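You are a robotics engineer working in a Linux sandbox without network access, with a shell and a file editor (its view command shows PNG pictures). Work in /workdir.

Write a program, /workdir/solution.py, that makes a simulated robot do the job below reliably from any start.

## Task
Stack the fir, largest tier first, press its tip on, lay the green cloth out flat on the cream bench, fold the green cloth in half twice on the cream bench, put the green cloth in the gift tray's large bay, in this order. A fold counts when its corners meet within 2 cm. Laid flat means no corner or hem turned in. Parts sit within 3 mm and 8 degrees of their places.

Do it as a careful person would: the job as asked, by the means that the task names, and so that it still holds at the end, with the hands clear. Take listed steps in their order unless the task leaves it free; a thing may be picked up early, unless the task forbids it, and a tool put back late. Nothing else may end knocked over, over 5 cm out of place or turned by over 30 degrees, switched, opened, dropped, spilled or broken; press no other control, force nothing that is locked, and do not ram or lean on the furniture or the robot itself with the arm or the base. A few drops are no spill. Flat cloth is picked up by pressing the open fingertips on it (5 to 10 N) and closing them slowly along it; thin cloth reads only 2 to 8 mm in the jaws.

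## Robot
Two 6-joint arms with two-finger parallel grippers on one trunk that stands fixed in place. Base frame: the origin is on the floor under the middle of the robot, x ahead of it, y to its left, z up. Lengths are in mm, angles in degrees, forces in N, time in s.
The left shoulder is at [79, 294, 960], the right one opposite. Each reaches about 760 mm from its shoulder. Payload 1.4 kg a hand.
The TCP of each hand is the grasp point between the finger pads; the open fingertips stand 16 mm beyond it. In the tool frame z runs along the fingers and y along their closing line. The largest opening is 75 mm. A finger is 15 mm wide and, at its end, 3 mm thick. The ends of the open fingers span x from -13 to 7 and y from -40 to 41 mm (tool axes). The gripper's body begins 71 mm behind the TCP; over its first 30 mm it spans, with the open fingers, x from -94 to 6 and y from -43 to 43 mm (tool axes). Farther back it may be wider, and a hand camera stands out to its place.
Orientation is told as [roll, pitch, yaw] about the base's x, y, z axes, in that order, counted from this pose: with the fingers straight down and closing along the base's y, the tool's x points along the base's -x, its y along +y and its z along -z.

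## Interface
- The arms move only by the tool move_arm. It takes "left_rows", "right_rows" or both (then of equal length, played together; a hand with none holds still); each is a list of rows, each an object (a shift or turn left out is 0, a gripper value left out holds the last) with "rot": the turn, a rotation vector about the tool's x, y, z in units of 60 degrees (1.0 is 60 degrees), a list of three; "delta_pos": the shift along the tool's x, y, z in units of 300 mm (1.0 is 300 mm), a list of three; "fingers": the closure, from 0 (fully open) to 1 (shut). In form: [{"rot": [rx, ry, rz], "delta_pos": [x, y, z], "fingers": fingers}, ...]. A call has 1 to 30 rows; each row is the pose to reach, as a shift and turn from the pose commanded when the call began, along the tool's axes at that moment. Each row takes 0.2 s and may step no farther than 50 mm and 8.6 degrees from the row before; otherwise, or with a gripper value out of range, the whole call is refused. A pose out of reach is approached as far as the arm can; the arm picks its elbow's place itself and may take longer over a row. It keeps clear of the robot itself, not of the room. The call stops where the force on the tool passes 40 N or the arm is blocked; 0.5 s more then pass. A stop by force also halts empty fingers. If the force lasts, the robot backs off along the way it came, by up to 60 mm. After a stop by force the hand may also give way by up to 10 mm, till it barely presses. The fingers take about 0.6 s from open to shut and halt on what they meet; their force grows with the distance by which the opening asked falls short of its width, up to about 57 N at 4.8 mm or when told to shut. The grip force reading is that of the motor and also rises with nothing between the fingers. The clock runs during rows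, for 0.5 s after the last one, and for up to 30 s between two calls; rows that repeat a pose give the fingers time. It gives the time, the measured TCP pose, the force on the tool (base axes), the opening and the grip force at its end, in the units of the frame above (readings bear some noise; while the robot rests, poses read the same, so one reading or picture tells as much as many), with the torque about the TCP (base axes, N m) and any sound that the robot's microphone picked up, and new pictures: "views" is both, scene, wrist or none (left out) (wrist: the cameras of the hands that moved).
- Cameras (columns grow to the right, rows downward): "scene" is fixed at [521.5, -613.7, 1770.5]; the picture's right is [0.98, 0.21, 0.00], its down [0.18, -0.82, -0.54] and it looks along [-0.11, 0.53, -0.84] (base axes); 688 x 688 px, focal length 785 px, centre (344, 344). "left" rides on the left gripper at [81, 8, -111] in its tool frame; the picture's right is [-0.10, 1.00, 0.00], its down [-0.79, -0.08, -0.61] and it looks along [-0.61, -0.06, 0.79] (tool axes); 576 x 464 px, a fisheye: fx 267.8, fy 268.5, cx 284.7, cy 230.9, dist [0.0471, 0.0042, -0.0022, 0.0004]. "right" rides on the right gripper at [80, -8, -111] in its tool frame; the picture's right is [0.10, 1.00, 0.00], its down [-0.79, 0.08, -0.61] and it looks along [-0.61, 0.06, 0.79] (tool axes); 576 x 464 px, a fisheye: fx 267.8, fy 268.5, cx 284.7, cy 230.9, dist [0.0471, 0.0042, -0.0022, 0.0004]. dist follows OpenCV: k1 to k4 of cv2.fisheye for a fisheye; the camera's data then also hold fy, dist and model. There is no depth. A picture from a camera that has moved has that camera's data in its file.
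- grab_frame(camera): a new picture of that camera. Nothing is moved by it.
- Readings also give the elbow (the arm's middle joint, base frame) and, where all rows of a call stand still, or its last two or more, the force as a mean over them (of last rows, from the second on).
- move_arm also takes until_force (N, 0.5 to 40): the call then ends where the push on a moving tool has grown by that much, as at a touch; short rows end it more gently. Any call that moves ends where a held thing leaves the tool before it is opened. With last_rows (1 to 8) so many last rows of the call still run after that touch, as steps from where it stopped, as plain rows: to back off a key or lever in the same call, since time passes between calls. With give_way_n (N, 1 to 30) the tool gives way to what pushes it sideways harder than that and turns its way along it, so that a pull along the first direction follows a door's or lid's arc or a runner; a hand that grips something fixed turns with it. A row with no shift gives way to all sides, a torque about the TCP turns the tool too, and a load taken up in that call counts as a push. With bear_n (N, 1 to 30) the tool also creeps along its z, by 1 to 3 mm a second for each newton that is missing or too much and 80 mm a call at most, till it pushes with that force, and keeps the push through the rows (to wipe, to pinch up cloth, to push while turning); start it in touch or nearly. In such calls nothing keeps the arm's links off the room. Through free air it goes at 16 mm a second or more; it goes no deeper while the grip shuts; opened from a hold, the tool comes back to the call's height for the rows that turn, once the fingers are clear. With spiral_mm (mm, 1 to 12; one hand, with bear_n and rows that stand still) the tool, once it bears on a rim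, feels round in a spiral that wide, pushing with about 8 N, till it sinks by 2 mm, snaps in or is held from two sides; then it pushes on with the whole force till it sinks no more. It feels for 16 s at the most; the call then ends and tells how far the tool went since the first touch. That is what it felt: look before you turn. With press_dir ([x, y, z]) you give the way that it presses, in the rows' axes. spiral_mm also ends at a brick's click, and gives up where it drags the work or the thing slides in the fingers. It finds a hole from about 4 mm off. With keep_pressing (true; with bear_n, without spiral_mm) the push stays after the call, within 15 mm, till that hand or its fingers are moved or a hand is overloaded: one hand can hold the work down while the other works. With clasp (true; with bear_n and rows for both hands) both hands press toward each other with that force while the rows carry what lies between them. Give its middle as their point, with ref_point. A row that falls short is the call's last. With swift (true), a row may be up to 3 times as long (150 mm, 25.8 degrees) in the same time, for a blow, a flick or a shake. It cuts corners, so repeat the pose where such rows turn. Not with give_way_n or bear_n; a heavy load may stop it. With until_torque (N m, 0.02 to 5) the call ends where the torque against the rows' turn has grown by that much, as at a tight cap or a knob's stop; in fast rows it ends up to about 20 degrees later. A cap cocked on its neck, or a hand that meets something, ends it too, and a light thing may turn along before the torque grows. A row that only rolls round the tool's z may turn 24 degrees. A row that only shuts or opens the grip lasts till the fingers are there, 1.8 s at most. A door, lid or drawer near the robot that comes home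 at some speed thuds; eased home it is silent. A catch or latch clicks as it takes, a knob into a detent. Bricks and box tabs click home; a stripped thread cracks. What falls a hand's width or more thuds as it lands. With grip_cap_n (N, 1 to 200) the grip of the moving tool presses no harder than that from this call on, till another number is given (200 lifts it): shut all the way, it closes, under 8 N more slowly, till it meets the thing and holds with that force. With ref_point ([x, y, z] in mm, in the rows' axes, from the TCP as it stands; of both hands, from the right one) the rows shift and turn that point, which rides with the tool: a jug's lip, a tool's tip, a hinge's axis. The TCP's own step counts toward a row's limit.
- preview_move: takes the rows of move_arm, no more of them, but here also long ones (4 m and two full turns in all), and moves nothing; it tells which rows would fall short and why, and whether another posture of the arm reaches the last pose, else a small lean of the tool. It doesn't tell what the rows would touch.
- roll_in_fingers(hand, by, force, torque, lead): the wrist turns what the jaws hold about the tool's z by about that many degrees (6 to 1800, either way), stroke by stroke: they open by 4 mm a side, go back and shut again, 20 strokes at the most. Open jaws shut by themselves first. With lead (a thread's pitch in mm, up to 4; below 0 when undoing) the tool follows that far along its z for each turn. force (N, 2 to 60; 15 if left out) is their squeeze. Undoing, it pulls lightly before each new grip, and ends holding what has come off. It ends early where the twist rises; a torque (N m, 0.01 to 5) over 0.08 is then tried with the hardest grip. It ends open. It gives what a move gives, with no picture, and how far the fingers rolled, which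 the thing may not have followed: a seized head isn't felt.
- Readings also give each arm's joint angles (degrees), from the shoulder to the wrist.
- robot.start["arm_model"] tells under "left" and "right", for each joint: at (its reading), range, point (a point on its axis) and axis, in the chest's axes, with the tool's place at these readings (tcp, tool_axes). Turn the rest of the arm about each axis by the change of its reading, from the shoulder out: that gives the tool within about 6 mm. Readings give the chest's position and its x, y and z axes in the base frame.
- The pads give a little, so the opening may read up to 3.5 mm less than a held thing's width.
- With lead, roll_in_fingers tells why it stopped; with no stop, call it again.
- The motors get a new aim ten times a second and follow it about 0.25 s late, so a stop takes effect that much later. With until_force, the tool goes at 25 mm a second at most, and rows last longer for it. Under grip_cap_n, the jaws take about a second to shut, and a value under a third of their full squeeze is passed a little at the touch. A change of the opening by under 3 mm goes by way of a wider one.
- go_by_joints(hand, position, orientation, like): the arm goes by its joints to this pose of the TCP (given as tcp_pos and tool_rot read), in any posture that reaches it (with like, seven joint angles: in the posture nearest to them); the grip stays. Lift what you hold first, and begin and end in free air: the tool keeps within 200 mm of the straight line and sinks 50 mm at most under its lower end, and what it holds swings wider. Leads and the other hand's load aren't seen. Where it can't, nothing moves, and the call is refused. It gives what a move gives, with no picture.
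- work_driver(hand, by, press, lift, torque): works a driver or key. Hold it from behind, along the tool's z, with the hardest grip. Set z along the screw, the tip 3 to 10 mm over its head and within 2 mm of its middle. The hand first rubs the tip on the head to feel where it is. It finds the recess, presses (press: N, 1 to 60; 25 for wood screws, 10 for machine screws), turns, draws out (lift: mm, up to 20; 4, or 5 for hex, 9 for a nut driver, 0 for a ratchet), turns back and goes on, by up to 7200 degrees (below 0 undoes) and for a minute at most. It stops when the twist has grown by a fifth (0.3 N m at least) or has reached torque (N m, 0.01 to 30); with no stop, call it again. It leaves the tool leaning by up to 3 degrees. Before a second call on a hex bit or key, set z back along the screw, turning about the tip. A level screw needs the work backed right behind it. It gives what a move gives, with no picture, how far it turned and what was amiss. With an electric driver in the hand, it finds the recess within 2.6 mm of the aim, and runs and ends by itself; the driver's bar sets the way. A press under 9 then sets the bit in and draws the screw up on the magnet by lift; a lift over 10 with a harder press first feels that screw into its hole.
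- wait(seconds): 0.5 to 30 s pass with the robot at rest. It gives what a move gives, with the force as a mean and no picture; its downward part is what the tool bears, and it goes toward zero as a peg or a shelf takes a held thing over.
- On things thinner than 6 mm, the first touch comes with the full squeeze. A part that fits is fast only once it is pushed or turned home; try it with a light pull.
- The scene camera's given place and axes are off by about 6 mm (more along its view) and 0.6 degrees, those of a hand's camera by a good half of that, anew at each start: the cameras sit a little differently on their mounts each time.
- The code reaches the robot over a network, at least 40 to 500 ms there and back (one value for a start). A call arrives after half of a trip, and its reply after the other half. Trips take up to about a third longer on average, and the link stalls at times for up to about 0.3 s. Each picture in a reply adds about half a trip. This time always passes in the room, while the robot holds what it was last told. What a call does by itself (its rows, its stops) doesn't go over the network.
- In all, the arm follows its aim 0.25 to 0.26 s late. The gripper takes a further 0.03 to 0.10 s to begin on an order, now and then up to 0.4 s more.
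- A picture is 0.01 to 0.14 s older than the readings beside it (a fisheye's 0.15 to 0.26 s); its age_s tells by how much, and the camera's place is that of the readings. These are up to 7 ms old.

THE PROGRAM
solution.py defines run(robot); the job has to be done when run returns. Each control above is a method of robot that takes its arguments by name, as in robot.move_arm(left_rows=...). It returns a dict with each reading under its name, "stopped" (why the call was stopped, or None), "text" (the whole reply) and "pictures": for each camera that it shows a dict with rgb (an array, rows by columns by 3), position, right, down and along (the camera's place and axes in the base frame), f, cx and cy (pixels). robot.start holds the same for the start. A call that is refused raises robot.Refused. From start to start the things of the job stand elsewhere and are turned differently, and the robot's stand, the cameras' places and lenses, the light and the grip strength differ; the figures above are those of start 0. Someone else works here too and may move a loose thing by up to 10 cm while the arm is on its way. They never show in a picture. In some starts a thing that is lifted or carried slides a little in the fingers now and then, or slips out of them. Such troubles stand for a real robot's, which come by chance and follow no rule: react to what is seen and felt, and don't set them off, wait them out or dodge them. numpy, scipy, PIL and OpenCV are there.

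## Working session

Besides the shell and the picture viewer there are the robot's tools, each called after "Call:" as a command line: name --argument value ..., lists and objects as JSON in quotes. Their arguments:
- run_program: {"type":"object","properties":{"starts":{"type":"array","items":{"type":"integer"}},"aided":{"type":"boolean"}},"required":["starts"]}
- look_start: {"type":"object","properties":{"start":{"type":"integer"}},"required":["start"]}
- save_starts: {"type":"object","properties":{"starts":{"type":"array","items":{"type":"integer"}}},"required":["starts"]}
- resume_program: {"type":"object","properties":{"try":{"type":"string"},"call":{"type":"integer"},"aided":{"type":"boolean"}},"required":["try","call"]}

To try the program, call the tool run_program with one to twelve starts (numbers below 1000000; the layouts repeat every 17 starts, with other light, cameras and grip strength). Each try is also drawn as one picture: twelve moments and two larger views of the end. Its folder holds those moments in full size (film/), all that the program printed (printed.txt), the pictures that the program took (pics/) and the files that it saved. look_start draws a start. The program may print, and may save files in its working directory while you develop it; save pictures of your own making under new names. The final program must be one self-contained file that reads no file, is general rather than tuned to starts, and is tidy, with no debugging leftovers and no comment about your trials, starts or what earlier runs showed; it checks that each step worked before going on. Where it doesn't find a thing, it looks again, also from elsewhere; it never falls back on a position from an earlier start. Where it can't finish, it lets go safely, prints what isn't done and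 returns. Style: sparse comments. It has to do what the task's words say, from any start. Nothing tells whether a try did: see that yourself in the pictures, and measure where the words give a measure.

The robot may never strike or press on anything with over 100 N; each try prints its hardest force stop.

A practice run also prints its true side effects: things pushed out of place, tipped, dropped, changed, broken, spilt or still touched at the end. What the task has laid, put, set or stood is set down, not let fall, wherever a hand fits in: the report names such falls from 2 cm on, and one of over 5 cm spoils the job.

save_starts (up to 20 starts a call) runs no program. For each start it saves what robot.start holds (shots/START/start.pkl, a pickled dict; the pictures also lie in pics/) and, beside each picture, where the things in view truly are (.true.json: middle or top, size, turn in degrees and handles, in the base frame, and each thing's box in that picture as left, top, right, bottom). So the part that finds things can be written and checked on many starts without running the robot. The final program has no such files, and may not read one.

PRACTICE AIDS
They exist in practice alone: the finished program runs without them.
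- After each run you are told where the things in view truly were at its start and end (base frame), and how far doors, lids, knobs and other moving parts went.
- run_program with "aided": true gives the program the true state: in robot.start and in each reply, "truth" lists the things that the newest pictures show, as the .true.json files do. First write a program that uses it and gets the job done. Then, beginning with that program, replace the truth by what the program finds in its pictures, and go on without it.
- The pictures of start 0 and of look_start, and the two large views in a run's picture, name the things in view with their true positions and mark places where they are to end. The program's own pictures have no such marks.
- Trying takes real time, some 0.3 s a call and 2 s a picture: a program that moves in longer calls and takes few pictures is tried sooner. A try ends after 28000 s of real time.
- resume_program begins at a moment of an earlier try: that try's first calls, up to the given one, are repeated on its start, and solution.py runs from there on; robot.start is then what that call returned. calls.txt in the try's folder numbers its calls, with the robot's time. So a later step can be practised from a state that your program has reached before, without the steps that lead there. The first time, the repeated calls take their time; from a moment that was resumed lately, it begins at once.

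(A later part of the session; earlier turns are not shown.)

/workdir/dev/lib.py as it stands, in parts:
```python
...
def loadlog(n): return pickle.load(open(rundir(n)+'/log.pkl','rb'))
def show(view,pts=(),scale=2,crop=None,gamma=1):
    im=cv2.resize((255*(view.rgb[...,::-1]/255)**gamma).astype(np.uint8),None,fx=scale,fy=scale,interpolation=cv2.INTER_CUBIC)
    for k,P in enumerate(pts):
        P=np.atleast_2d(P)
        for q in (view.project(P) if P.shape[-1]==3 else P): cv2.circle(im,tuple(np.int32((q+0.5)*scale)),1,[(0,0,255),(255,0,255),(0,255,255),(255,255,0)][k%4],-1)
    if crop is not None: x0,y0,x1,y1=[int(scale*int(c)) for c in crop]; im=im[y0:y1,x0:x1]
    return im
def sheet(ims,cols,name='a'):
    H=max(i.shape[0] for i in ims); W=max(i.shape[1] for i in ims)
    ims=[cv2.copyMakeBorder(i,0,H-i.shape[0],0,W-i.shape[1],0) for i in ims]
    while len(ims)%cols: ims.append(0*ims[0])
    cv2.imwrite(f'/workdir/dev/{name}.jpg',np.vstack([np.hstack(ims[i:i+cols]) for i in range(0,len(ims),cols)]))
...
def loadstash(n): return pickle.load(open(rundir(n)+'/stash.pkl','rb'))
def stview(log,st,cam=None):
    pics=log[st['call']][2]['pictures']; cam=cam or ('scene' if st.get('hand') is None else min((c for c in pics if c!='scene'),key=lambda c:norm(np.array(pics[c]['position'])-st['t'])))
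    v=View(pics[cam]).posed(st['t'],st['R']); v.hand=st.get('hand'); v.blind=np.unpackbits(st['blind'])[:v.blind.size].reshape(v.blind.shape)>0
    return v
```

Call:
run_program --starts '[79,80,81,82,83,84,85,86,87,88,89,91]' --aided true

```text
start 79: the program ran to its end; ended at 543 s after 268 calls; force stops 0; side effects: none; picture: runs/046_start79/film.png
truly, at the start (base frame, mm): largest fir tier middle [266.0, -36.0, 748.0], turned 132.0 degrees; large fir tier middle [360.0, -103.0, 748.0], turned -87.0 degrees; middle fir tier middle [615.0, -72.0, 748.0], turned 130.0 degrees; small fir tier middle [507.0, -109.0, 748.0], turned -55.0 degrees; smallest fir tier middle [513.0, -31.0, 748.0], turned 56.0 degrees; fir tip middle [370.0, -17.0, 755.0], turned 168.0 degrees; green cloth middle [514.0, 241.0, 742.0], its own corners [[328.0, 344.0, 741.0], [593.0, 229.0, 742.0], [717.0, 161.0, 741.0], [556.0, 278.0, 741.0]], 65% lying open; cream bench top [507.0, 5.0, 740.0], turned -90.0 degrees; gift tray's large bay top [482.0, -290.0, 745.0], turned -90.0 degrees; fir tree foot middle [317.0, -240.0, 809.0], turned -90.0 degrees; gift tray middle [432.0, -290.0, 755.0], turned -90.0 degrees
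truly, at the end (base frame, mm): largest fir tier middle [317.0, -240.0, 787.0], turned 93.0 degrees; large fir tier middle [317.0, -241.0, 804.0], turned -103.0 degrees; middle fir tier middle [317.0, -241.0, 821.0], turned 11.0 degrees; small fir tier middle [317.0, -241.0, 838.0], turned -115.0 degrees; smallest fir tier middle [317.0, -241.0, 855.0], turned -21.0 degrees; fir tip middle [317.0, -241.0, 879.0], turned 108.0 degrees; green cloth middle [494.0, -293.0, 749.0], its own corners [[425.0, -202.0, 746.0], [422.0, -203.0, 746.0], [425.0, -202.0, 748.0], [427.0, -209.0, 749.0]], 27% lying open; cream bench top [507.0, 5.0, 740.0], turned -90.0 degrees; gift tray's large bay top [482.0, -290.0, 745.0], turned -90.0 degrees; fir tree foot middle [317.0, -240.0, 809.0], turned -90.0 degrees; gift tray middle [432.0, -290.0, 755.0], turned -90.0 degrees

start 80: the program ran to its end; ended at 602 s after 262 calls; force stops 0; side effects: none; picture: runs/046_start80/film.png
truly, at the start (base frame, mm): largest fir tier middle [412.0, -43.0, 748.0], turned 80.0 degrees; large fir tier middle [508.0, -81.0, 748.0], turned 107.0 degrees; middle fir tier middle [310.0, -87.0, 748.0], turned -36.0 degrees; small fir tier middle [646.0, -115.0, 748.0], turned -69.0 degrees; smallest fir tier middle [495.0, 1.0, 748.0], turned 158.0 degrees; fir tip middle [341.0, -5.0, 755.0], turned 101.0 degrees; green cloth middle [459.0, 219.0, 742.0], its own corners [[281.0, 335.0, 741.0], [537.0, 201.0, 742.0], [656.0, 125.0, 741.0], [504.0, 253.0, 741.0]], 65% lying open; cream bench top [507.0, 5.0, 740.0], turned -90.0 degrees; gift tray's large bay top [482.0, -290.0, 745.0], turned -90.0 degrees; fir tree foot middle [317.0, -240.0, 809.0], turned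 -90.0 degrees; gift tray middle [432.0, -290.0, 755.0], turned -90.0 degrees
truly, at the end (base frame, mm): largest fir tier middle [317.0, -239.0, 787.0], turned -3.0 degrees; large fir tier middle [317.0, -239.0, 804.0], turned 46.0 degrees; middle fir tier middle [317.0, -239.0, 821.0], turned -93.0 degrees; small fir tier middle [317.0, -240.0, 838.0], turned -130.0 degrees; smallest fir tier middle [317.0, -240.0, 855.0], turned 77.0 degrees; fir tip middle [317.0, -240.0, 880.0], turned 45.0 degrees; green cloth middle [490.0, -282.0, 748.0], its own corners [[417.0, -196.0, 746.0], [413.0, -201.0, 746.0], [412.0, -197.0, 747.0], [408.0, -211.0, 749.0]], 28% lying open; cream bench top [507.0, 5.0, 740.0], turned -90.0 degrees; gift tray's large bay top [482.0, -290.0, 745.0], turned -90.0 degrees; fir tree foot middle [317.0, -240.0, 809.0], turned -90.0 degrees; gift tray middle [432.0, -290.0, 755.0], turned -90.0 degrees

start 81: the program ran to its end; ended at 600 s after 261 calls; force stops 0; side effects: none; picture: runs/046_start81/film.png
truly, at the start (base frame, mm): largest fir tier middle [333.0, -121.0, 748.0], turned -88.0 degrees; large fir tier middle [541.0, -78.0, 748.0], turned 85.0 degrees; middle fir tier middle [263.0, -8.0, 748.0], turned -1.0 degrees; small fir tier middle [352.0, -41.0, 748.0], turned 48.0 degrees; smallest fir tier middle [480.0, 8.0, 748.0], turned 116.0 degrees; fir tip middle [393.0, -120.0, 755.0], turned 9.0 degrees; green cloth middle [378.0, 235.0, 742.0], its own corners [[210.0, 365.0, 741.0], [454.0, 210.0, 742.0], [566.0, 125.0, 741.0], [426.0, 264.0, 741.0]], 65% lying open; cream bench top [457.0, 5.0, 740.0], turned -90.0 degrees; gift tray's large bay top [432.0, -290.0, 745.0],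 turned -90.0 degrees; fir tree foot middle [267.0, -240.0, 809.0], turned -90.0 degrees; gift tray middle [382.0, -290.0, 755.0], turned -90.0 degrees
truly, at the end (base frame, mm): largest fir tier middle [268.0, -241.0, 787.0], turned -147.0 degrees; large fir tier middle [268.0, -241.0, 804.0], turned 15.0 degrees; middle fir tier middle [268.0, -241.0, 821.0], turned -45.0 degrees; small fir tier middle [268.0, -241.0, 838.0], turned 11.0 degrees; smallest fir tier middle [267.0, -241.0, 855.0], turned 33.0 degrees; fir tip middle [267.0, -241.0, 879.0], turned -6.0 degrees; green cloth middle [432.0, -283.0, 749.0], its own corners [[348.0, -202.0, 746.0], [344.0, -202.0, 747.0], [349.0, -199.0, 748.0], [369.0, -222.0, 749.0]], 27% lying open; cream bench top [457.0, 5.0, 740.0], turned -90.0 degrees; gift tray's large bay top [432.0, -290.0, 745.0], turned -90.0 degrees; fir tree foot middle [267.0, -241.0, 809.0], turned -90.0 degrees; gift tray middle [382.0, -290.0, 755.0], turned -90.0 degrees

start 82: the program ran to its end; ended at 767 s after 324 calls; force stops 0; side effects: none; picture: runs/046_start82/film.png
truly, at the start (base frame, mm): largest fir tier middle [437.0, -62.0, 748.0], turned 166.0 degrees; large fir tier middle [665.0, -67.0, 748.0], turned 126.0 degrees; middle fir tier middle [244.0, -120.0, 748.0], turned 87.0 degrees; small fir tier middle [312.0, -40.0, 748.0], turned 161.0 degrees; smallest fir tier middle [513.0, -63.0, 748.0], turned 153.0 degrees; fir tip middle [573.0, -62.0, 755.0], turned -71.0 degrees; green cloth middle [457.0, 208.0, 742.0], its own corners [[320.0, 371.0, 741.0], [526.0, 168.0, 742.0], [617.0, 61.0, 741.0], [509.0, 228.0, 741.0]], 64% lying open; cream bench top [507.0, 5.0,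 740.0], turned -90.0 degrees; gift tray's large bay top [482.0, -290.0, 745.0], turned -90.0 degrees; fir tree foot middle [317.0, -240.0, 809.0], turned -90.0 degrees; gift tray middle [432.0, -290.0, 755.0], turned -90.0 degrees
truly, at the end (base frame, mm): largest fir tier middle [318.0, -241.0, 787.0], turned 116.0 degrees; large fir tier middle [318.0, -241.0, 804.0], turned 77.0 degrees; middle fir tier middle [318.0, -241.0, 821.0], turned 77.0 degrees; small fir tier middle [318.0, -241.0, 838.0], turned 127.0 degrees; smallest fir tier middle [317.0, -241.0, 855.0], turned 88.0 degrees; fir tip middle [318.0, -240.0, 880.0], turned 156.0 degrees; green cloth middle [485.0, -300.0, 752.0], its own corners [[430.0, -179.0, 750.0], [426.0, -186.0, 749.0], [447.0, -186.0, 752.0], [411.0, -346.0, 746.0]], 28% lying open; cream bench top [507.0, 5.0, 740.0], turned -90.0 degrees; gift tray's large bay top [482.0, -290.0, 745.0], turned -90.0 degrees; fir tree foot middle [317.0, -240.0, 809.0], turned -90.0 degrees; gift tray middle [432.0, -290.0, 755.0], turned -90.0 degrees

start 83: the program ran to its end; ended at 738 s after 342 calls; force stops 0; side effects: none; picture: runs/046_start83/film.png
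truly, at the start (base frame, mm): largest fir tier middle [401.0, -59.0, 748.0], turned -110.0 degrees; large fir tier middle [649.0, 43.0, 748.0], turned -144.0 degrees; middle fir tier middle [311.0, -34.0, 748.0], turned 90.0 degrees; small fir tier middle [550.0, 18.0, 748.0], turned -8.0 degrees; smallest fir tier middle [448.0, 33.0, 748.0], turned 122.0 degrees; fir tip middle [616.0, -72.0, 755.0], turned -136.0 degrees; green cloth middle [543.0, 252.0, 742.0], its own corners [[352.0, 344.0, 741.0], [623.0, 245.0, 742.0], [750.0, 185.0, 741.0], [583.0, 292.0, 741.0]], 65% lying open; cream bench top [557.0, 55.0, 740.0], turned -90.0 degrees; gift tray's large bay top [532.0, -240.0, 745.0], turned -90.0 degrees; fir tree foot middle [367.0, -190.0, 809.0], turned -90.0 degrees; gift tray middle [482.0, -240.0, 755.0], turned -90.0 degrees
truly, at the end (base frame, mm): largest fir tier middle [366.0, -191.0, 787.0], turned -106.0 degrees; large fir tier middle [366.0, -191.0, 804.0], turned 154.0 degrees; middle fir tier middle [366.0, -191.0, 821.0], turned 74.0 degrees; small fir tier middle [366.0, -191.0, 838.0], turned -2.0 degrees; smallest fir tier middle [366.0, -191.0, 855.0], turned 58.0 degrees; fir tip middle [367.0, -191.0, 879.0], turned 170.0 degrees; green cloth middle [539.0, -244.0, 748.0], its own corners [[466.0, -145.0, 746.0], [464.0, -160.0, 748.0], [466.0, -161.0, 746.0], [463.0, -165.0, 747.0]], 27% lying open; cream bench top [557.0, 55.0, 740.0], turned -90.0 degrees; gift tray's large bay top [532.0, -240.0, 745.0], turned -90.0 degrees; fir tree foot middle [367.0, -191.0, 809.0], turned -90.0 degrees; gift tray middle [482.0, -240.0, 755.0], turned -90.0 degrees

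start 84: the program ran to its end; ended at 544 s after 243 calls; force stops 0; side effects: none; picture: runs/046_start84/film.png
truly, at the start (base frame, mm): largest fir tier middle [330.0, -145.0, 748.0], turned 59.0 degrees; large fir tier middle [505.0, -100.0, 748.0], turned -123.0 degrees; middle fir tier middle [244.0, -79.0, 748.0], turned -62.0 degrees; small fir tier middle [335.0, -59.0, 748.0], turned 7.0 degrees; smallest fir tier middle [427.0, -69.0, 748.0], turned -146.0 degrees; fir tip middle [202.0, -183.0, 755.0], turned -64.0 degrees; green cloth middle [446.0, 168.0, 742.0], its own corners [[269.0, 287.0, 741.0], [523.0, 149.0, 742.0], [640.0, 70.0, 741.0], [491.0, 201.0, 741.0]], 64% lying open; cream bench top [457.0, -45.0, 740.0], turned -90.0 degrees; gift tray's large bay top [432.0, -340.0, 745.0], turned -90.0 degrees; fir tree foot middle [267.0, -290.0, 809.0], turned -90.0 degrees; gift tray middle [382.0, -340.0, 755.0], turned -90.0 degrees
truly, at the end (base frame, mm): largest fir tier middle [267.0, -291.0, 787.0], turned 32.0 degrees; large fir tier middle [267.0, -291.0, 804.0], turned 176.0 degrees; middle fir tier middle [267.0, -291.0, 821.0], turned -89.0 degrees; small fir tier middle [267.0, -291.0, 838.0], turned -44.0 degrees; smallest fir tier middle [267.0, -291.0, 855.0], turned 155.0 degrees; fir tip middle [266.0, -291.0, 879.0], turned -30.0 degrees; green cloth middle [444.0, -334.0, 748.0], its own corners [[372.0, -245.0, 746.0], [370.0, -247.0, 746.0], [371.0, -246.0, 747.0], [370.0, -252.0, 748.0]], 27% lying open; cream bench top [457.0, -45.0, 740.0], turned -90.0 degrees; gift tray's large bay top [432.0, -340.0, 745.0], turned -90.0 degrees; fir tree foot middle [266.0, -291.0, 809.0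], turned -90.0 degrees; gift tray middle [382.0, -340.0, 755.0], turned -90.0 degrees

start 85: the program ran to its end; ended at 352 s after 146 calls; force stops 0; side effects: none; picture: runs/046_start85/film.png
truly, at the start (base frame, mm): largest fir tier middle [271.0, 13.0, 748.0], turned 148.0 degrees; large fir tier middle [526.0, -23.0, 748.0], turned -95.0 degrees; middle fir tier middle [359.0, 57.0, 748.0], turned -61.0 degrees; small fir tier middle [607.0, -57.0, 748.0], turned -74.0 degrees; smallest fir tier middle [395.0, -84.0, 748.0], turned -167.0 degrees; fir tip middle [454.0, -74.0, 755.0], turned 111.0 degrees; green cloth middle [484.0, 314.0, 742.0], its own corners [[339.0, 469.0, 741.0], [555.0, 278.0, 742.0], [652.0, 175.0, 741.0], [537.0, 334.0, 741.0]], 65% lying open; cream bench top [507.0, 55.0, 740.0], turned -90.0 degrees; gift tray's large bay top [482.0, -240.0, 745.0], turned -90.0 degrees; fir tree foot middle [317.0, -190.0, 809.0], turned -90.0 degrees; gift tray middle [432.0, -240.0, 755.0], turned -90.0 degrees
truly, at the end (base frame, mm): largest fir tier middle [330.0, -142.0, 769.0], turned 126.0 degrees; large fir tier middle [314.0, -226.0, 787.0], turned -156.0 degrees; middle fir tier middle [359.0, 57.0, 748.0], turned -61.0 degrees; small fir tier middle [607.0, -57.0, 748.0], turned -74.0 degrees; smallest fir tier middle [395.0, -84.0, 748.0], turned -167.0 degrees; fir tip middle [445.0, -83.0, 755.0], turned 112.0 degrees; green cloth middle [484.0, 314.0, 742.0], its own corners [[339.0, 469.0, 741.0], [555.0, 278.0, 742.0], [652.0, 175.0, 741.0], [537.0, 334.0, 741.0]], 65% lying open; cream bench top [507.0, 55.0, 740.0], turned -90.0 degrees; gift tray's large bay top [482.0, -239.0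, 745.0], turned -90.0 degrees; fir tree foot middle [314.0, -226.0, 809.0], turned -123.0 degrees; gift tray middle [432.0, -239.0, 755.0], turned -90.0 degrees
Stopped, since a fallen part cannot be set down. Not done: stack the fir and press its tip on, lay the cloth flat, fold it once, fold it again, put it in the large bay.

start 86: the program ran to its end; ended at 617 s after 252 calls; force stops 0; side effects: none; picture: runs/046_start86/film.png
truly, at the start (base frame, mm): largest fir tier middle [375.0, -70.0, 748.0], turned -91.0 degrees; large fir tier middle [572.0, -104.0, 748.0], turned 12.0 degrees; middle fir tier middle [238.0, -157.0, 748.0], turned -81.0 degrees; small fir tier middle [218.0, -70.0, 748.0], turned -119.0 degrees; smallest fir tier middle [432.0, -144.0, 748.0], turned -145.0 degrees; fir tip middle [357.0, -156.0, 755.0], turned 7.0 degrees; green cloth middle [472.0, 143.0, 742.0], its own corners [[288.0, 251.0, 741.0], [550.0, 129.0, 742.0], [672.0, 55.0, 741.0], [516.0, 178.0, 741.0]], 65% lying open; cream bench top [457.0, -45.0, 740.0], turned -90.0 degrees; gift tray's large bay top [432.0, -340.0, 745.0], turned -90.0 degrees; fir tree foot middle [267.0, -290.0, 809.0], turned -90.0 degrees; gift tray middle [382.0, -340.0, 755.0], turned -90.0 degrees
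truly, at the end (base frame, mm): largest fir tier middle [268.0, -290.0, 787.0], turned -137.0 degrees; large fir tier middle [268.0, -290.0, 804.0], turned -68.0 degrees; middle fir tier middle [267.0, -290.0, 821.0], turned -85.0 degrees; small fir tier middle [267.0, -290.0, 838.0], turned -104.0 degrees; smallest fir tier middle [267.0, -290.0, 855.0], turned 174.0 degrees; fir tip middle [267.0, -290.0, 879.0], turned -19.0 degrees; green cloth middle [446.0, -336.0, 748.0], its own corners [[376.0, -245.0, 746.0], [374.0, -246.0, 746.0], [375.0, -247.0, 747.0], [373.0, -253.0, 748.0]], 26% lying open; cream bench top [457.0, -45.0, 740.0], turned -90.0 degrees; gift tray's large bay top [432.0, -340.0, 745.0], turned -90.0 degrees; fir tree foot middle [267.0, -290.0, 809.0], turned -90.0 degrees; gift tray middle [382.0, -340.0, 755.0], turned -90.0 degrees

start 87: the program ran to its end; ended at 587 s after 255 calls; force stops 0; side effects: none; picture: runs/046_start87/film.png
truly, at the start (base frame, mm): largest fir tier middle [478.0, -87.0, 748.0], turned 127.0 degrees; large fir tier middle [691.0, -71.0, 748.0], turned -129.0 degrees; middle fir tier middle [393.0, -137.0, 748.0], turned 168.0 degrees; small fir tier middle [556.0, -177.0, 748.0], turned -100.0 degrees; smallest fir tier middle [566.0, -78.0, 748.0], turned 65.0 degrees; fir tip middle [331.0, -121.0, 755.0], turned -26.0 degrees; green cloth middle [519.0, 178.0, 742.0], its own corners [[338.0, 290.0, 741.0], [597.0, 162.0, 742.0], [717.0, 88.0, 741.0], [563.0, 213.0, 741.0]], 65% lying open; cream bench top [557.0, -45.0, 740.0], turned -90.0 degrees; gift tray's large bay top [532.0, -340.0, 745.0], turned -90.0 degrees; fir tree foot middle [367.0, -290.0,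 809.0], turned -90.0 degrees; gift tray middle [482.0, -340.0, 755.0], turned -90.0 degrees
truly, at the end (base frame, mm): largest fir tier middle [367.0, -289.0, 787.0], turned 82.0 degrees; large fir tier middle [367.0, -289.0, 804.0], turned 176.0 degrees; middle fir tier middle [366.0, -289.0, 821.0], turned -117.0 degrees; small fir tier middle [366.0, -289.0, 838.0], turned -152.0 degrees; smallest fir tier middle [366.0, -290.0, 855.0], turned 2.0 degrees; fir tip middle [367.0, -289.0, 880.0], turned -42.0 degrees; green cloth middle [544.0, -342.0, 749.0], its own corners [[471.0, -252.0, 746.0], [469.0, -253.0, 746.0], [472.0, -253.0, 748.0], [475.0, -261.0, 749.0]], 28% lying open; cream bench top [557.0, -45.0, 740.0], turned -90.0 degrees; gift tray's large bay top [532.0, -340.0, 745.0], turned -90.0 degrees; fir tree foot middle [367.0, -289.0, 809.0], turned -90.0 degrees; gift tray middle [482.0, -340.0, 755.0], turned -90.0 degrees

start 88: the program ran to its end; ended at 586 s after 272 calls; force stops 0; side effects: none; picture: runs/046_start88/film.png
truly, at the start (base frame, mm): largest fir tier middle [432.0, -137.0, 748.0], turned -89.0 degrees; large fir tier middle [564.0, -148.0, 748.0], turned -126.0 degrees; middle fir tier middle [327.0, -132.0, 748.0], turned 52.0 degrees; small fir tier middle [583.0, -225.0, 748.0], turned -55.0 degrees; smallest fir tier middle [685.0, -131.0, 748.0], turned 111.0 degrees; fir tip middle [463.0, -201.0, 755.0], turned -3.0 degrees; green cloth middle [538.0, 130.0, 742.0], its own corners [[334.0, 189.0, 741.0], [617.0, 135.0, 742.0], [753.0, 97.0, 741.0], [573.0, 173.0, 741.0]], 65% lying open; cream bench top [557.0, -95.0, 740.0], turned -90.0 degrees; gift tray's large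 bay top [532.0, -390.0, 745.0], turned -90.0 degrees; fir tree foot middle [367.0, -340.0, 809.0], turned -90.0 degrees; gift tray middle [482.0, -390.0, 755.0], turned -90.0 degrees
truly, at the end (base frame, mm): largest fir tier middle [367.0, -342.0, 787.0], turned -52.0 degrees; large fir tier middle [367.0, -341.0, 804.0], turned 168.0 degrees; middle fir tier middle [367.0, -341.0, 821.0], turned 33.0 degrees; small fir tier middle [367.0, -342.0, 838.0], turned -110.0 degrees; smallest fir tier middle [367.0, -341.0, 855.0], turned 48.0 degrees; fir tip middle [367.0, -341.0, 880.0], turned -11.0 degrees; green cloth middle [542.0, -388.0, 748.0], its own corners [[477.0, -290.0, 746.0], [475.0, -294.0, 746.0], [478.0, -294.0, 747.0], [475.0, -304.0, 749.0]], 27% lying open; cream bench top [557.0, -95.0, 740.0], turned -90.0 degrees; gift tray's large bay top [532.0, -390.0, 745.0], turned -90.0 degrees; fir tree foot middle [367.0, -341.0, 809.0], turned -90.0 degrees; gift tray middle [482.0, -390.0, 755.0], turned -90.0 degrees

start 89: the program ran to its end; ended at 558 s after 257 calls; force stops 0; side effects: none; picture: runs/046_start89/film.png
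truly, at the start (base frame, mm): largest fir tier middle [334.0, -164.0, 748.0], turned -70.0 degrees; large fir tier middle [597.0, -58.0, 748.0], turned 154.0 degrees; middle fir tier middle [245.0, -145.0, 748.0], turned 63.0 degrees; small fir tier middle [486.0, -80.0, 748.0], turned 93.0 degrees; smallest fir tier middle [414.0, -61.0, 748.0], turned -105.0 degrees; fir tip middle [256.0, -76.0, 755.0], turned 159.0 degrees; green cloth middle [432.0, 202.0, 742.0], its own corners [[277.0, 347.0, 741.0], [506.0, 171.0, 742.0], [609.0, 76.0, 741.0], [483.0, 227.0, 741.0]], 65% lying open; cream bench top [457.0, -45.0, 740.0], turned -90.0 degrees; gift tray's large bay top [432.0, -340.0, 745.0], turned -90.0 degrees; fir tree foot middle [267.0, -290.0, 809.0], turned -90.0 degrees; gift tray middle [382.0, -340.0, 755.0], turned -90.0 degrees
truly, at the end (base frame, mm): largest fir tier middle [267.0, -291.0, 787.0], turned -105.0 degrees; large fir tier middle [267.0, -291.0, 804.0], turned 101.0 degrees; middle fir tier middle [267.0, -291.0, 821.0], turned 37.0 degrees; small fir tier middle [267.0, -291.0, 838.0], turned 19.0 degrees; smallest fir tier middle [267.0, -290.0, 855.0], turned -172.0 degrees; fir tip middle [266.0, -290.0, 879.0], turned 123.0 degrees; green cloth middle [445.0, -334.0, 748.0], its own corners [[371.0, -244.0, 746.0], [370.0, -246.0, 746.0], [375.0, -245.0, 748.0], [374.0, -251.0, 749.0]], 27% lying open; cream bench top [457.0, -45.0, 740.0], turned -90.0 degrees; gift tray's large bay top [432.0, -340.0, 745.0], turned -90.0 degrees; fir tree foot middle [266.0, -290.0, 809.0], turned -90.0 degrees; gift tray middle [382.0, -340.0, 755.0], turned -90.0 degrees

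start 91: the program ran to its end; ended at 521 s after 245 calls; force stops 0; side effects: none; picture: runs/046_start91/film.png
truly, at the start (base frame, mm): largest fir tier middle [322.0, -98.0, 748.0], turned 154.0 degrees; large fir tier middle [421.0, -122.0, 748.0], turned -50.0 degrees; middle fir tier middle [262.0, -177.0, 748.0], turned -172.0 degrees; small fir tier middle [394.0, -227.0, 748.0], turned 60.0 degrees; smallest fir tier middle [479.0, -220.0, 748.0], turned 55.0 degrees; fir tip middle [537.0, -111.0, 755.0], turned -38.0 degrees; green cloth middle [386.0, 126.0, 742.0], its own corners [[197.0, 222.0, 741.0], [466.0, 116.0, 742.0], [591.0, 53.0, 741.0], [427.0, 164.0, 741.0]], 65% lying open; cream bench top [457.0, -95.0, 740.0], turned -90.0 degrees; gift tray's large bay top [432.0, -390.0, 745.0], turned -90.0 degrees; fir tree foot middle [267.0, -340.0, 809.0], turned -90.0 degrees; gift tray middle [382.0, -390.0, 755.0], turned -90.0 degrees
truly, at the end (base frame, mm): largest fir tier middle [267.0, -345.0, 787.0], turned 103.0 degrees; large fir tier middle [267.0, -345.0, 804.0], turned -110.0 degrees; middle fir tier middle [267.0, -345.0, 821.0], turned 143.0 degrees; small fir tier middle [267.0, -345.0, 838.0], turned 34.0 degrees; smallest fir tier middle [267.0, -345.0, 855.0], turned -8.0 degrees; fir tip middle [267.0, -345.0, 880.0], turned -122.0 degrees; green cloth middle [476.0, 145.0, 742.0], its own corners [[290.0, 295.0, 761.0], [398.0, 105.0, 746.0], [636.0, -13.0, 743.0], [544.0, 167.0, 742.0]], 72% lying open; cream bench top [457.0, -95.0, 740.0], turned -90.0 degrees; gift tray's large bay top [432.0, -390.0, 745.0], turned -90.0 degrees; fir tree foot middle [267.0, -345.0, 809.0],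 turned -90.0 degrees; gift tray middle [382.0, -390.0, 755.0], turned -90.0 degrees
Stopped, since the cloth does not lie flat. Not done: lay the cloth flat, fold it once, fold it again, put it in the large bay.
```

```bash
cd /workdir/dev; python3 rep.py 46 420; python3 an16.py 46; python3 an18.py 46; python3 stage.py 46 330 4 dfgp 81 82 83
```

```text
79 |b [0.65] |d S [0.66] [0.93] |d S [0.9] [0.99 z11] |f w1.8/1.8 [3,11] chk+0+1,4 |g [4,10] w2.2 <9> chk+0+0,7 |p <8> w2.9 <8> chk+2+0,4
80 |b [0.65] |d S [0.65] [0.95] |d S [0.85] [1.0 z4] |f w1.9/1.9 [5,7] chk-2+4,4 |g [7,3] w2.0 <14> chk+0+1,9 |p <14> <13> w2.7 <17> chk+4+2,6
81 |b [0.65] |d S [0.64] [0.93] |d S [0.9] [0.99 z8] |f w2.0/1.8 [5,10] chk-5+1,3 |g [5,8] w2.2 <12> chk+6+8,12 |p <15> <16> w1.7 <18> w1.7 <32> chk+3-6,9
82 |b [0.65] |d [0.93] |d S [0.87] [0.99 z5] |f w1.9/1.9 [3,9] chk+0+0,4 |g [4,8] w2.2 <217> chk+0-3,8 |p <217> <219> w0.0 <222> w0.0 <222> w0.0 <222> w0.0 <222> w3.1 <168> chk+19+3,12
83 |b [0.65] |d S [0.62] S [0.65] [0.94] |d S [0.86] [0.94] |d S [0.83] [0.94] |d S [0.95] [1.0 z9] |f w2.0/1.7 [9,3] chk+0+3,10 |g [7,4] w2.0 <25> chk+3-2,5 |p <26> <25> w3.4 <20> chk-1+0,4
84 |b [0.64] |d S [0.65] [0.95] |d S [0.92] [1.0 z9] |f w1.7/1.9 [3,5] chk+0+4,3 |g [3,4] w2.3 <8> chk+2+0,4 |p <8> w3.4 <7> chk+0+0,4
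85 |b RESCUE STOP143
86 |b [0.65] |d S [0.66] [0.94] |d S [0.91] [1.0 z4] |f w1.9/1.9 [3,5] chk+0+3,2 |g [3,6] w1.9 <5> chk+1+0,16 |p <6> w2.3 <9> chk+2+0,4
87 |b [0.65] |d S [0.66] [0.95] |d S [0.9] [0.99 z17] |f w1.8/1.8 [3,8] chk+0+0,4 |g [4,7] w2.1 <9> chk+1-1,18 |p <9> w2.5 <10> chk+1+2,4
88 |b SLIP RESCUE [0.65] |d S [0.65] [0.94] |d S [0.89] [1.0 z9] |f w1.8/2.0 [3,7] chk-1+4,4 |g [4,4] w2.1 <10> chk+0+1,25 |p <12> <13> w2.5 <14> chk+2+1,5
89 |b [0.65] |d S [0.65] [0.94] |d S [0.93] [1.0 z3] |f w1.7/2.0 [3,4] chk-1+5,4 |g [4,4] w2.4 <11> chk+2+0,15 |p <11> <10> w3.4 <8> chk+0+0,4
91 |b [0.65] |d S [0.65] [0.67] |d [0.69] |d [0.7] |d [0.7] |d [0.71] |d [0.72]
46 79  -2,  4  -5,  5   1,  9 < 9> | -3,  3  -4,  2   2,  7 < 8> | dz 1.2 F-0 w2.9 |  -1,  3  -1,  3   6,  5 < 8>
46 80  -5,  4 -14,  1  -1, -3 <14> | -6,  6 -12,  1   0, -4 <13> | dz 2.0 F 1 w2.7 |  -5,  4  -4, -1  10, -6 <17>
46 81  -2,  5  -9,  1   2,  6 <12> | -3,  6  -5, -7   2,  7 <16> | dz 2.0 F 1 w1.7 dz 1.8 F 2 w1.7 |   1,  4  -2,  5  23, 22 <32>
46 82  -3,  3  17,  6 214,-12 <217> | -3,  3  18,  5 215,-15 <219> | dz 0.8 F 1 w0.0 dz 1.1 F 0 w0.0 dz 0.5 F 2 w0.0 dz 2.3 F 1 w0.0 dz 0.7 F 2 w3.1 |  -7,  3  -2, 21 161, -3 <168>
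46 83 -14,  3   6, -2   9, -5 <25> |-14,  2   6, -2  10, -4 <25> | dz 1.9 F 1 w3.4 | -15,  3   1,  2   5, -1 <20>
46 84  -2,  2  -7,  4  -0,  5 < 8> | -3,  3  -7,  2   1,  2 < 8> | dz 1.1 F 1 w3.4 |  -2,  2  -1,  1   5, -0 < 7>
46 86  -1,  2  -5,  1  -1,  1 < 5> | -3,  2  -5, -1   1, -3 < 6> | dz 1.3 F 1 w2.3 |  -1,  2   1,  1   7, -1 < 9>
46 87  -1,  3  -7,  3   1,  7 < 9> | -1,  3  -5,  2   4,  4 < 9> | dz 1.7 F 1 w2.5 |  -1,  2   0,  3   8,  6 <10>
46 88  -3,  2  -4,  5   6,  2 <10> | -5,  2  -4,  3   8,  1 <13> | dz 1.3 F-0 w2.5 |  -4,  2  -0,  3  10,  1 <14>
46 89  -4,  3  -9,  6  -1,  5 <11> | -4,  3  -8,  6   1,  3 <10> | dz 1.4 F 0 w3.4 |  -2,  1  -1,  5   5,  4 < 8>
46 79 yaw -5 len 375 inward 21 over [20 22] z [-24 -23] w 2.2 sh 0.71 q-end 27 moved -1 err [-4  2] top 784.0
46 80 yaw -4 len 379 inward 21 over [20 23] z [-16 -20] w 2.0 sh 0.86 q-end 25 moved 0 err [-11   1] top 771.0
46 81 yaw -3 len 375 inward 21 over [20 25] z [-17 -20] w 2.2 sh 1.0 q-end 27 moved 0 err [-8  3] top 772.0
46 82 yaw -5 len 373 inward 23 over [13 16] z [-33 -32] w 2.2 sh 0.95 q-end 30 moved 0 err [ 18 214] top 776.0
46 83 yaw -3 len 377 inward 22 over [22 28] z [-16 -21] w 2.0 sh 0.82 q-end 26 moved -0 err [-21  -7] top 763.0
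46 84 yaw -5 len 379 inward 23 over [21 23] z [-21 -22] w 2.3 sh 0.88 q-end 29 moved 0 err [-6  1] top 765.0
46 86 yaw -3 len 378 inward 20 over [20 24] z [-17 -17] w 1.9 sh 0.83 q-end 26 moved -0 err [-4  0] top 763.0
46 87 yaw -5 len 375 inward 19 over [20 23] z [-19 -22] w 2.1 sh 0.81 q-end 25 moved -0 err [-6  1] top 771.0
46 88 yaw -2 len 378 inward 23 over [18 22] z [-15 -18] w 2.1 sh 0.83 q-end 32 moved -0 err [-2  7] top 771.0
46 89 yaw -5 len 379 inward 24 over [19 21] z [-22 -23] w 2.4 sh 0.87 q-end 30 moved -0 err [-7  1] top 765.0
[ 0.4 -0.2  1. ] [21.5 -4.   8.6] [ 1.5  0.9 36.2]
```

View /workdir/dev/a.jpg

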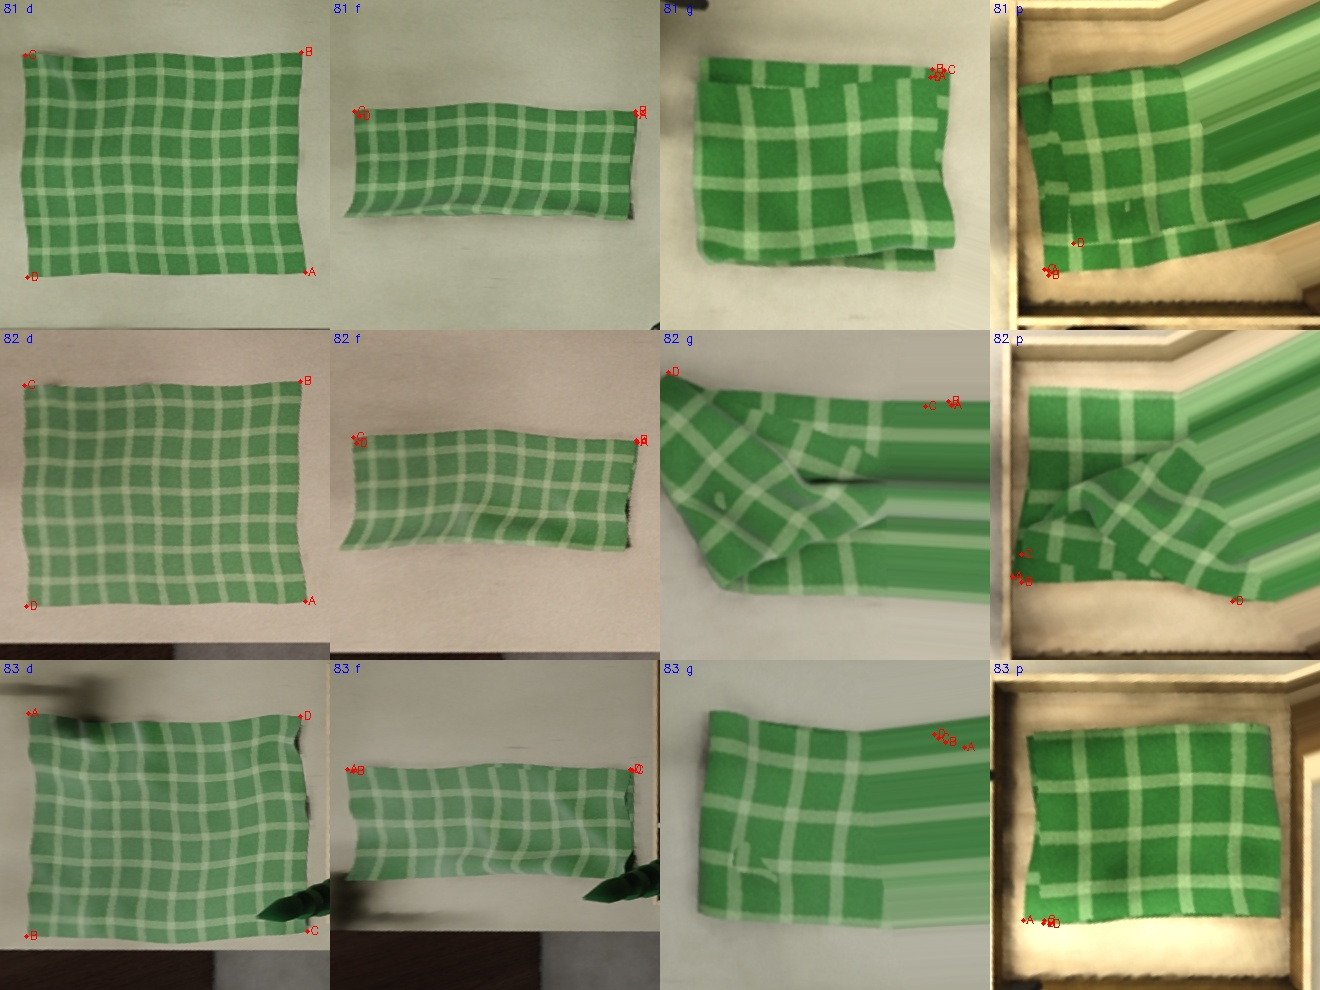

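```bash
cd /workdir/dev; cat > t23.py <<'E'
from lib import *
ims=[]
for n in sys.argv[1:]:
    log=loadlog(n); S=loadstash(n)
    L=[st for st in S if st['step']=='p']
    for i,st in enumerate(L):
        if st['tag']!='in': continue
        for s in L[i-1:i+1]:
            v=stview(log,s); im=show(v,[],1,(130,20,450,300),0.7)
            cv2.putText(im,n+s['tag'],(3,12),0,.5,(0,0,255),1); ims.append(im)
sheet(ims,6)
E
python3 t23.py 46:81 46:86 46:87 46:84 46:79
```

```text
(no output)
```

View /workdir/dev/a.jpg

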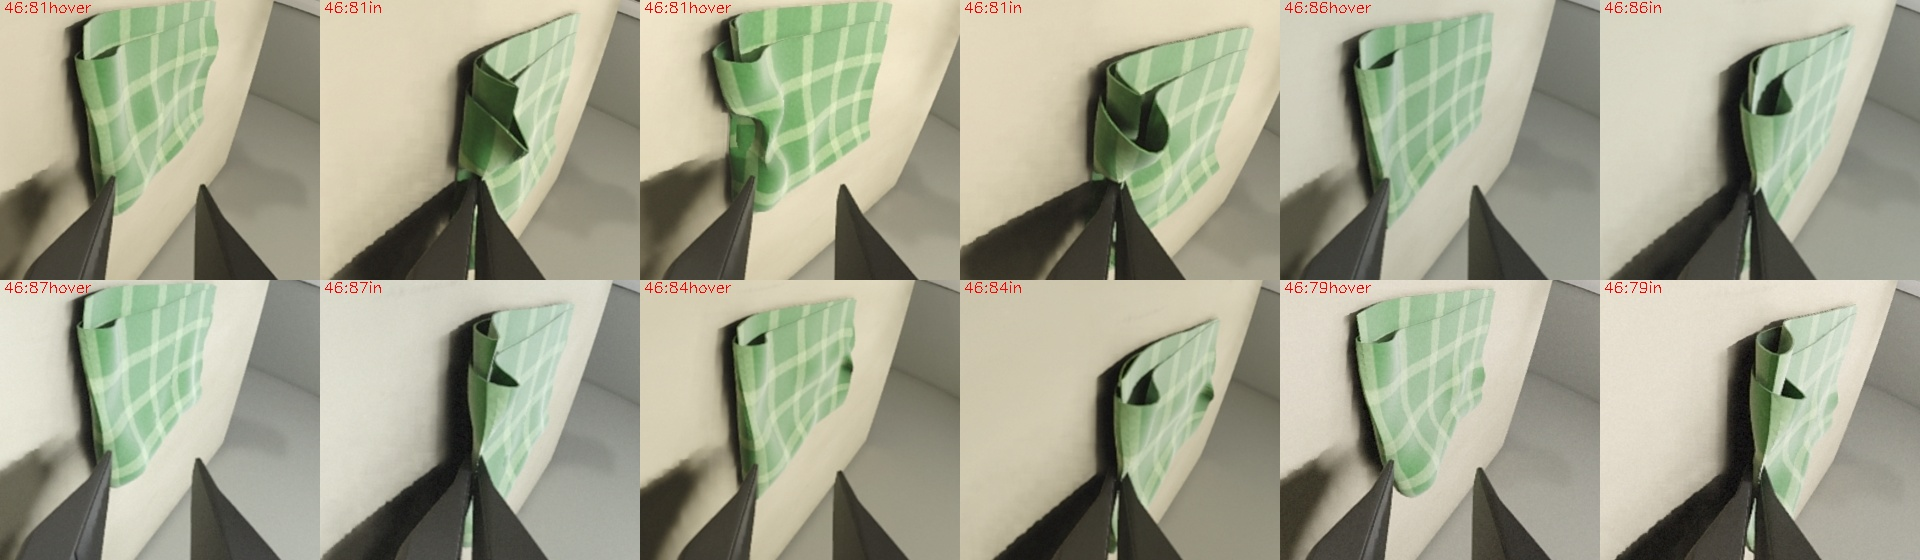

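```bash
cd /workdir/dev; d=$(ls -d ../runs/046_*start91); awk '/^STEP c/{f=1} f' $d/say.txt | head -75 | cut -c1-200; python3 film.py 330 6 46:91 -t look
```

```text
STEP c
  . 119 r t 198.8 n 11 [116.2 -508. 984.3] e [0.5 -0.4 -0.6] F [0. -0.8 -0.3] w 46.2 
   tray [-0. -0.1 -0. ]
SHEET [353.4 94.3 27.5] [168] [373. 295. 378. 290.] area 0.605
TRUE [[187, 214, 741], [456, 108, 742], [581, 46, 741], [417, 156, 741]] 0.65 758.0
hidden 0
STEP d
shift [399.5 120.2 38.7] [300.1 141.9 0. ] [array([-40.9, 118.8]), array([15.9, -118.4])] strain 24 24
  . 122 l t 204.3 n 8 [410.3 199.2 978. ] e [0.3 -0.8 -2. ] F [0.7 -0.2 0.3] w 74.9 
   glance left 93 / 94 twist [0. 0. 0. 0. 0. 0.] x [-10.7 -7.3 1.4 0.5 0.2 -0.3] sd [16.8 16.7 15.7] [3. 2.2 1.7]
  . 123 l t 206.8 n 8 [379.9 140.4 901.4] e [-0.1 0.4 1.4] F [-1.2 0.4 0.3] w 74.9 
   glance left 126 / 169 twist [-10.7 -6.3 1.1 0.5 0.2 -0.3] x [1.6 2.6 -0.9 -0.1 -0.4 0. ] sd [5.1 4.1 3.5] [1.7 1.4 1. ]
  . 124 l t 211.0 n 16 [257.1 174.2 782.9] e [-1.2 0.3 0.1] F [0.6 -0.1 -0. ] w 0.0 
   glance left 36 / 37 twist [-8.9 -2.5 -0.2 0.4 -0. -0.2] x [-5.5 -4.5 1.5 -0.4 -0.1 0. ] sd [6.9 5.2 3.6] [1. 2.5 2. ]
   shows 61 1.0
  . 125 r t 216.9 n 25 [421.9 -5.3 782.2] e [-0.2 -2. 1.2] F [-3.1 -2.2 0.3] w 0.0 
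   glance right 39 / 40 twist [-12.1 -2.5 -0.9 1.7 -1.4 -3. ] x [-1.3 -1. 0.1 -0.3 0.2 0.1] sd [3.2 2.9 2.8] [1.5 1.7 0.6]
   shows 52 1.0
  . 126 l t 218.7 n 5 [257.5 173.6 750.3] e [-0.7 -0.4 0.5] F [-0.6 -0.3 0.6] w 0.0 
  . 126 r t 218.7 n 5 [421.8 -4. 750. ] e [-0.4 -0.6 2. ] F [-0.3 0.1 0.6] w 0.0 
  . 127 l t 220.2 n 5 [258. 176.3 743.2] e [-1.4 -3.4 3.7] F [-1.1 1.4 12.2] w 0.0 
  . 127 r t 220.2 n 5 [420. -4.1 740.6] e [1.6 -2.8 5.3] F [0.9 2. 7.8] w 0.0 
  . 128 l t 221.4 n 3 [258.2 176.4 743.6] e [-1.1 -3.3 2.2] F [0.7 0.8 5.6] w 0.0 
  . 128 r t 221.4 n 3 [419.9 -4.2 740.6] e [1.5 -2.9 5.3] F [0.7 2.3 7.9] w 0.0 
  . 129 l t 222.6 n 3 [258.1 176.4 743.2] e [-1.3 -3.3 2.9] F [-0.2 1.5 12.2] w 0.0 
  . 129 r t 222.6 n 3 [419.9 -4.2 740.6] e [1.5 -2.9 5.3] F [0.8 1.8 7.3] w 0.0 
  . 130 l t 223.8 n 3 [258.2 176.4 743.6] e [-1.1 -3.3 1.7] F [1.2 0.3 5.1] w 0.0 
  . 130 r t 223.8 n 3 [419.8 -4.2 740.6] e [1.4 -2.9 5.4] F [0.1 1.9 7.6] w 0.0 
  . 131 l t 225.0 n 3 [258. 175.9 743.5] e [-1.3 -3.8 3.1] F [0.3 2. 8.7] w 0.0 
  . 131 r t 225.0 n 3 [419.6 -3.8 740.4] e [1.1 -2.6 5.2] F [-1.4 -0.3 7.3] w 0.0 
  . 132 l t 227.4 n 9 [235.6 230.4 744.3] e [-1.1 -8.7 5.6] F [0.3 -1.7 5.5] w 0.0 
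  . 132 r t 227.4 n 9 [331.3 6.2 741.9] e [11. -3.4 6.1] F [3.5 1.2 8.7] w 0.0 
   lags [array([0.8, -3.3, 0.7]), array([-1.1, 0.8, -0.9])]
  . 133 l t 229.6 n 8 [225.5 267.6 744.3] e [-4.8 -12.6 6.9] F [0.4 -2.4 6. ] w 0.0 
  . 133 r t 229.6 n 8 [240.6 31.8 743. ] e [9. -4.8 6.4] F [2.7 -0.2 9.7] w 0.0 
   lags [array([1.3, 0.9, 0.7]), array([-0.1, -0.5, -2. ])]
  . 134 l t 231.0 n 4 [225.8 266.9 789.9] e [0.3 -0.7 -0.1] F [-0.1 0.1 -1. ] w 0.0 
  . 134 r t 231.0 n 4 [240.4 31.3 788.7] e [-0.3 -0.5 -1.3] F [0.5 -0.3 -1.6] w 0.0 
  . 135 l t 233.7 n 10 [275.1 298.9 984. ] e [0.1 -1.1 -1. ] F [-1.2 -0.6 -0.1] w 0.0 
  . 136 r t 238.7 n 22 [136.8 -590.1 983.8] e [-0.8 -0.3 -1.2] F [0.2 -1.1 0.6] w 0.0 
SHEET [249.6 145.1 168.8] [169] [381. 295. 370. 299.] area 0.605
TRUE [[187, 341, 741], [342, 95, 742], [397, -38, 741], [340, 154, 741]] 0.65 758.0
hidden 46
  . 138 l t 241.1 n 7 [227.1 290.7 910.2] e [0.8 0.6 -0.2] F [0.2 0.2 0.2] w 74.9 
   glance left 72 / 75 twist [-12.9 -6.9 0.2 0. -0. -0.3] x [2.3 0.2 0.8 -0.1 -0.5 0.3] sd [4.2 3.9 2.9] [2.6 1.2 2.1]
NOTE peer
SHEET [249.5 145.1 168.8] [168] [382. 295. 370. 299.] area 0.606
TRUE [[187, 341, 741], [342, 95, 742], [397, -38, 741], [340, 154, 741]] 0.65 758.0
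hidden 45
  . 139 l t 244.4 n 10 [203.8 340.9 910.5] e [-0.6 0.1 0.1] F [0.5 0.8 0.3] w 74.9 
   glance left 27 / 28 twist [-11.2 -8.1 1. -0. -0.6 0. ] x [0.1 1. -0.1 -0.1 -0. 0.1] sd [4.7 4.2 3.3] [3.5 1.4 3.1]
NOTE peer
SHEET [249.8 146.7 167.9] [166] [382. 291. 370. 296.] area 0.607
TRUE [[187, 341, 741], [342, 95, 742], [397, -38, 741], [340, 154, 741]] 0.65 758.0
hidden 43
  . 140 l t 246.6 n 4 [203.8 342.9 910.2] e [-0.1 0.4 -0.2] F [-0.2 -0.1 -0. ] w 74.9 
   glance left 28 / 29 twist [-11.1 -7.1 0.9 -0.1 -0.6 0.1] x [0.3 0.1 -0.2 -0.2 -0. -0.4] sd [3.6 1.6 3.1] [3.5 1.2 3.1]
NOTE peer
SHEET [249.4 145.1 168.8] [168] [382. 295. 370. 299.] area 0.607
TRUE [[187, 341, 741], [342, 95, 742], [397, -38, 741], [340, 154, 741]] 0.65 758.0
hidden 44
drape [380.7 89.7 -1.5] 125 [-0. -0.6] True
  . 141 l t 250.7 n 6 [255.6 390.6 985.3] e [0.8 -0.3 0.3] F [0.5 -0.2 -0.7] w 74.9 
  . 142 r t 255.8 n 22 [376.5 -7.1 780.7] e [-1.7 -1.9 -0.3] F [-1.4 -0.6 0.5] w 0.0 
   glance right 96 / 104 twist [-7.7 -1.5 2. 1.3 -1.5 -3. ] x [-1.3 1.6 1. 0.3 0. 0.3] sd [4.8 4.3 4.1] [1.3 1.6 0.7]
   shows 29 1.0
  . 143 l t 260.4 n 18 [383.5 182.2 785. ] e [0.3 0.6 0.8] F [-0.3 0.2 0.7] w 0.0 
   glance left 64 / 69 twist [-11.7 -5.5 1.7 0. -0.4 -0.2] x [1.1 1.3 -1.2 0.3 -0.2 0.2] sd [5.5 4.2 3.8] [2.2 3.2 0.8]
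   shows 26 1.0
  . 144 r t 262.2 n 5 [377. -4.7 749.6] e [-1.2 0.5 1.5] F [-0.8 -0.1 0.7] w 0.0 
  . 144 l t 262.2 n 5 [382.6 182.9 752.2] e [-0.6 1.2 1. ] F [-0. 0.2 1. ] w 0.0 
  . 145 r t 263.8 n 5 [378.1 -8.5 741.7] e [-1. 3.3 7.3] F [-1. -1.1 10.6] w 0.0 
  . 145 l t 263.8 n 5 [380.6 184.8 743.7] e [1.2 -3.9 5.6] F [-1. 1.8 13.4] w 0.0 
  . 146 r t 266.2 n 9 [297.5 -0.8 741.6] e [13.2 10.7 4.8] F [3.4 0.7 10.2] w 0.0 
  . 146 l t 266.2 n 9 [305. 181.9 744.3] e [24.5 -11.3 5.6] F [3.6 0.3 11.8] w 0.0 
```

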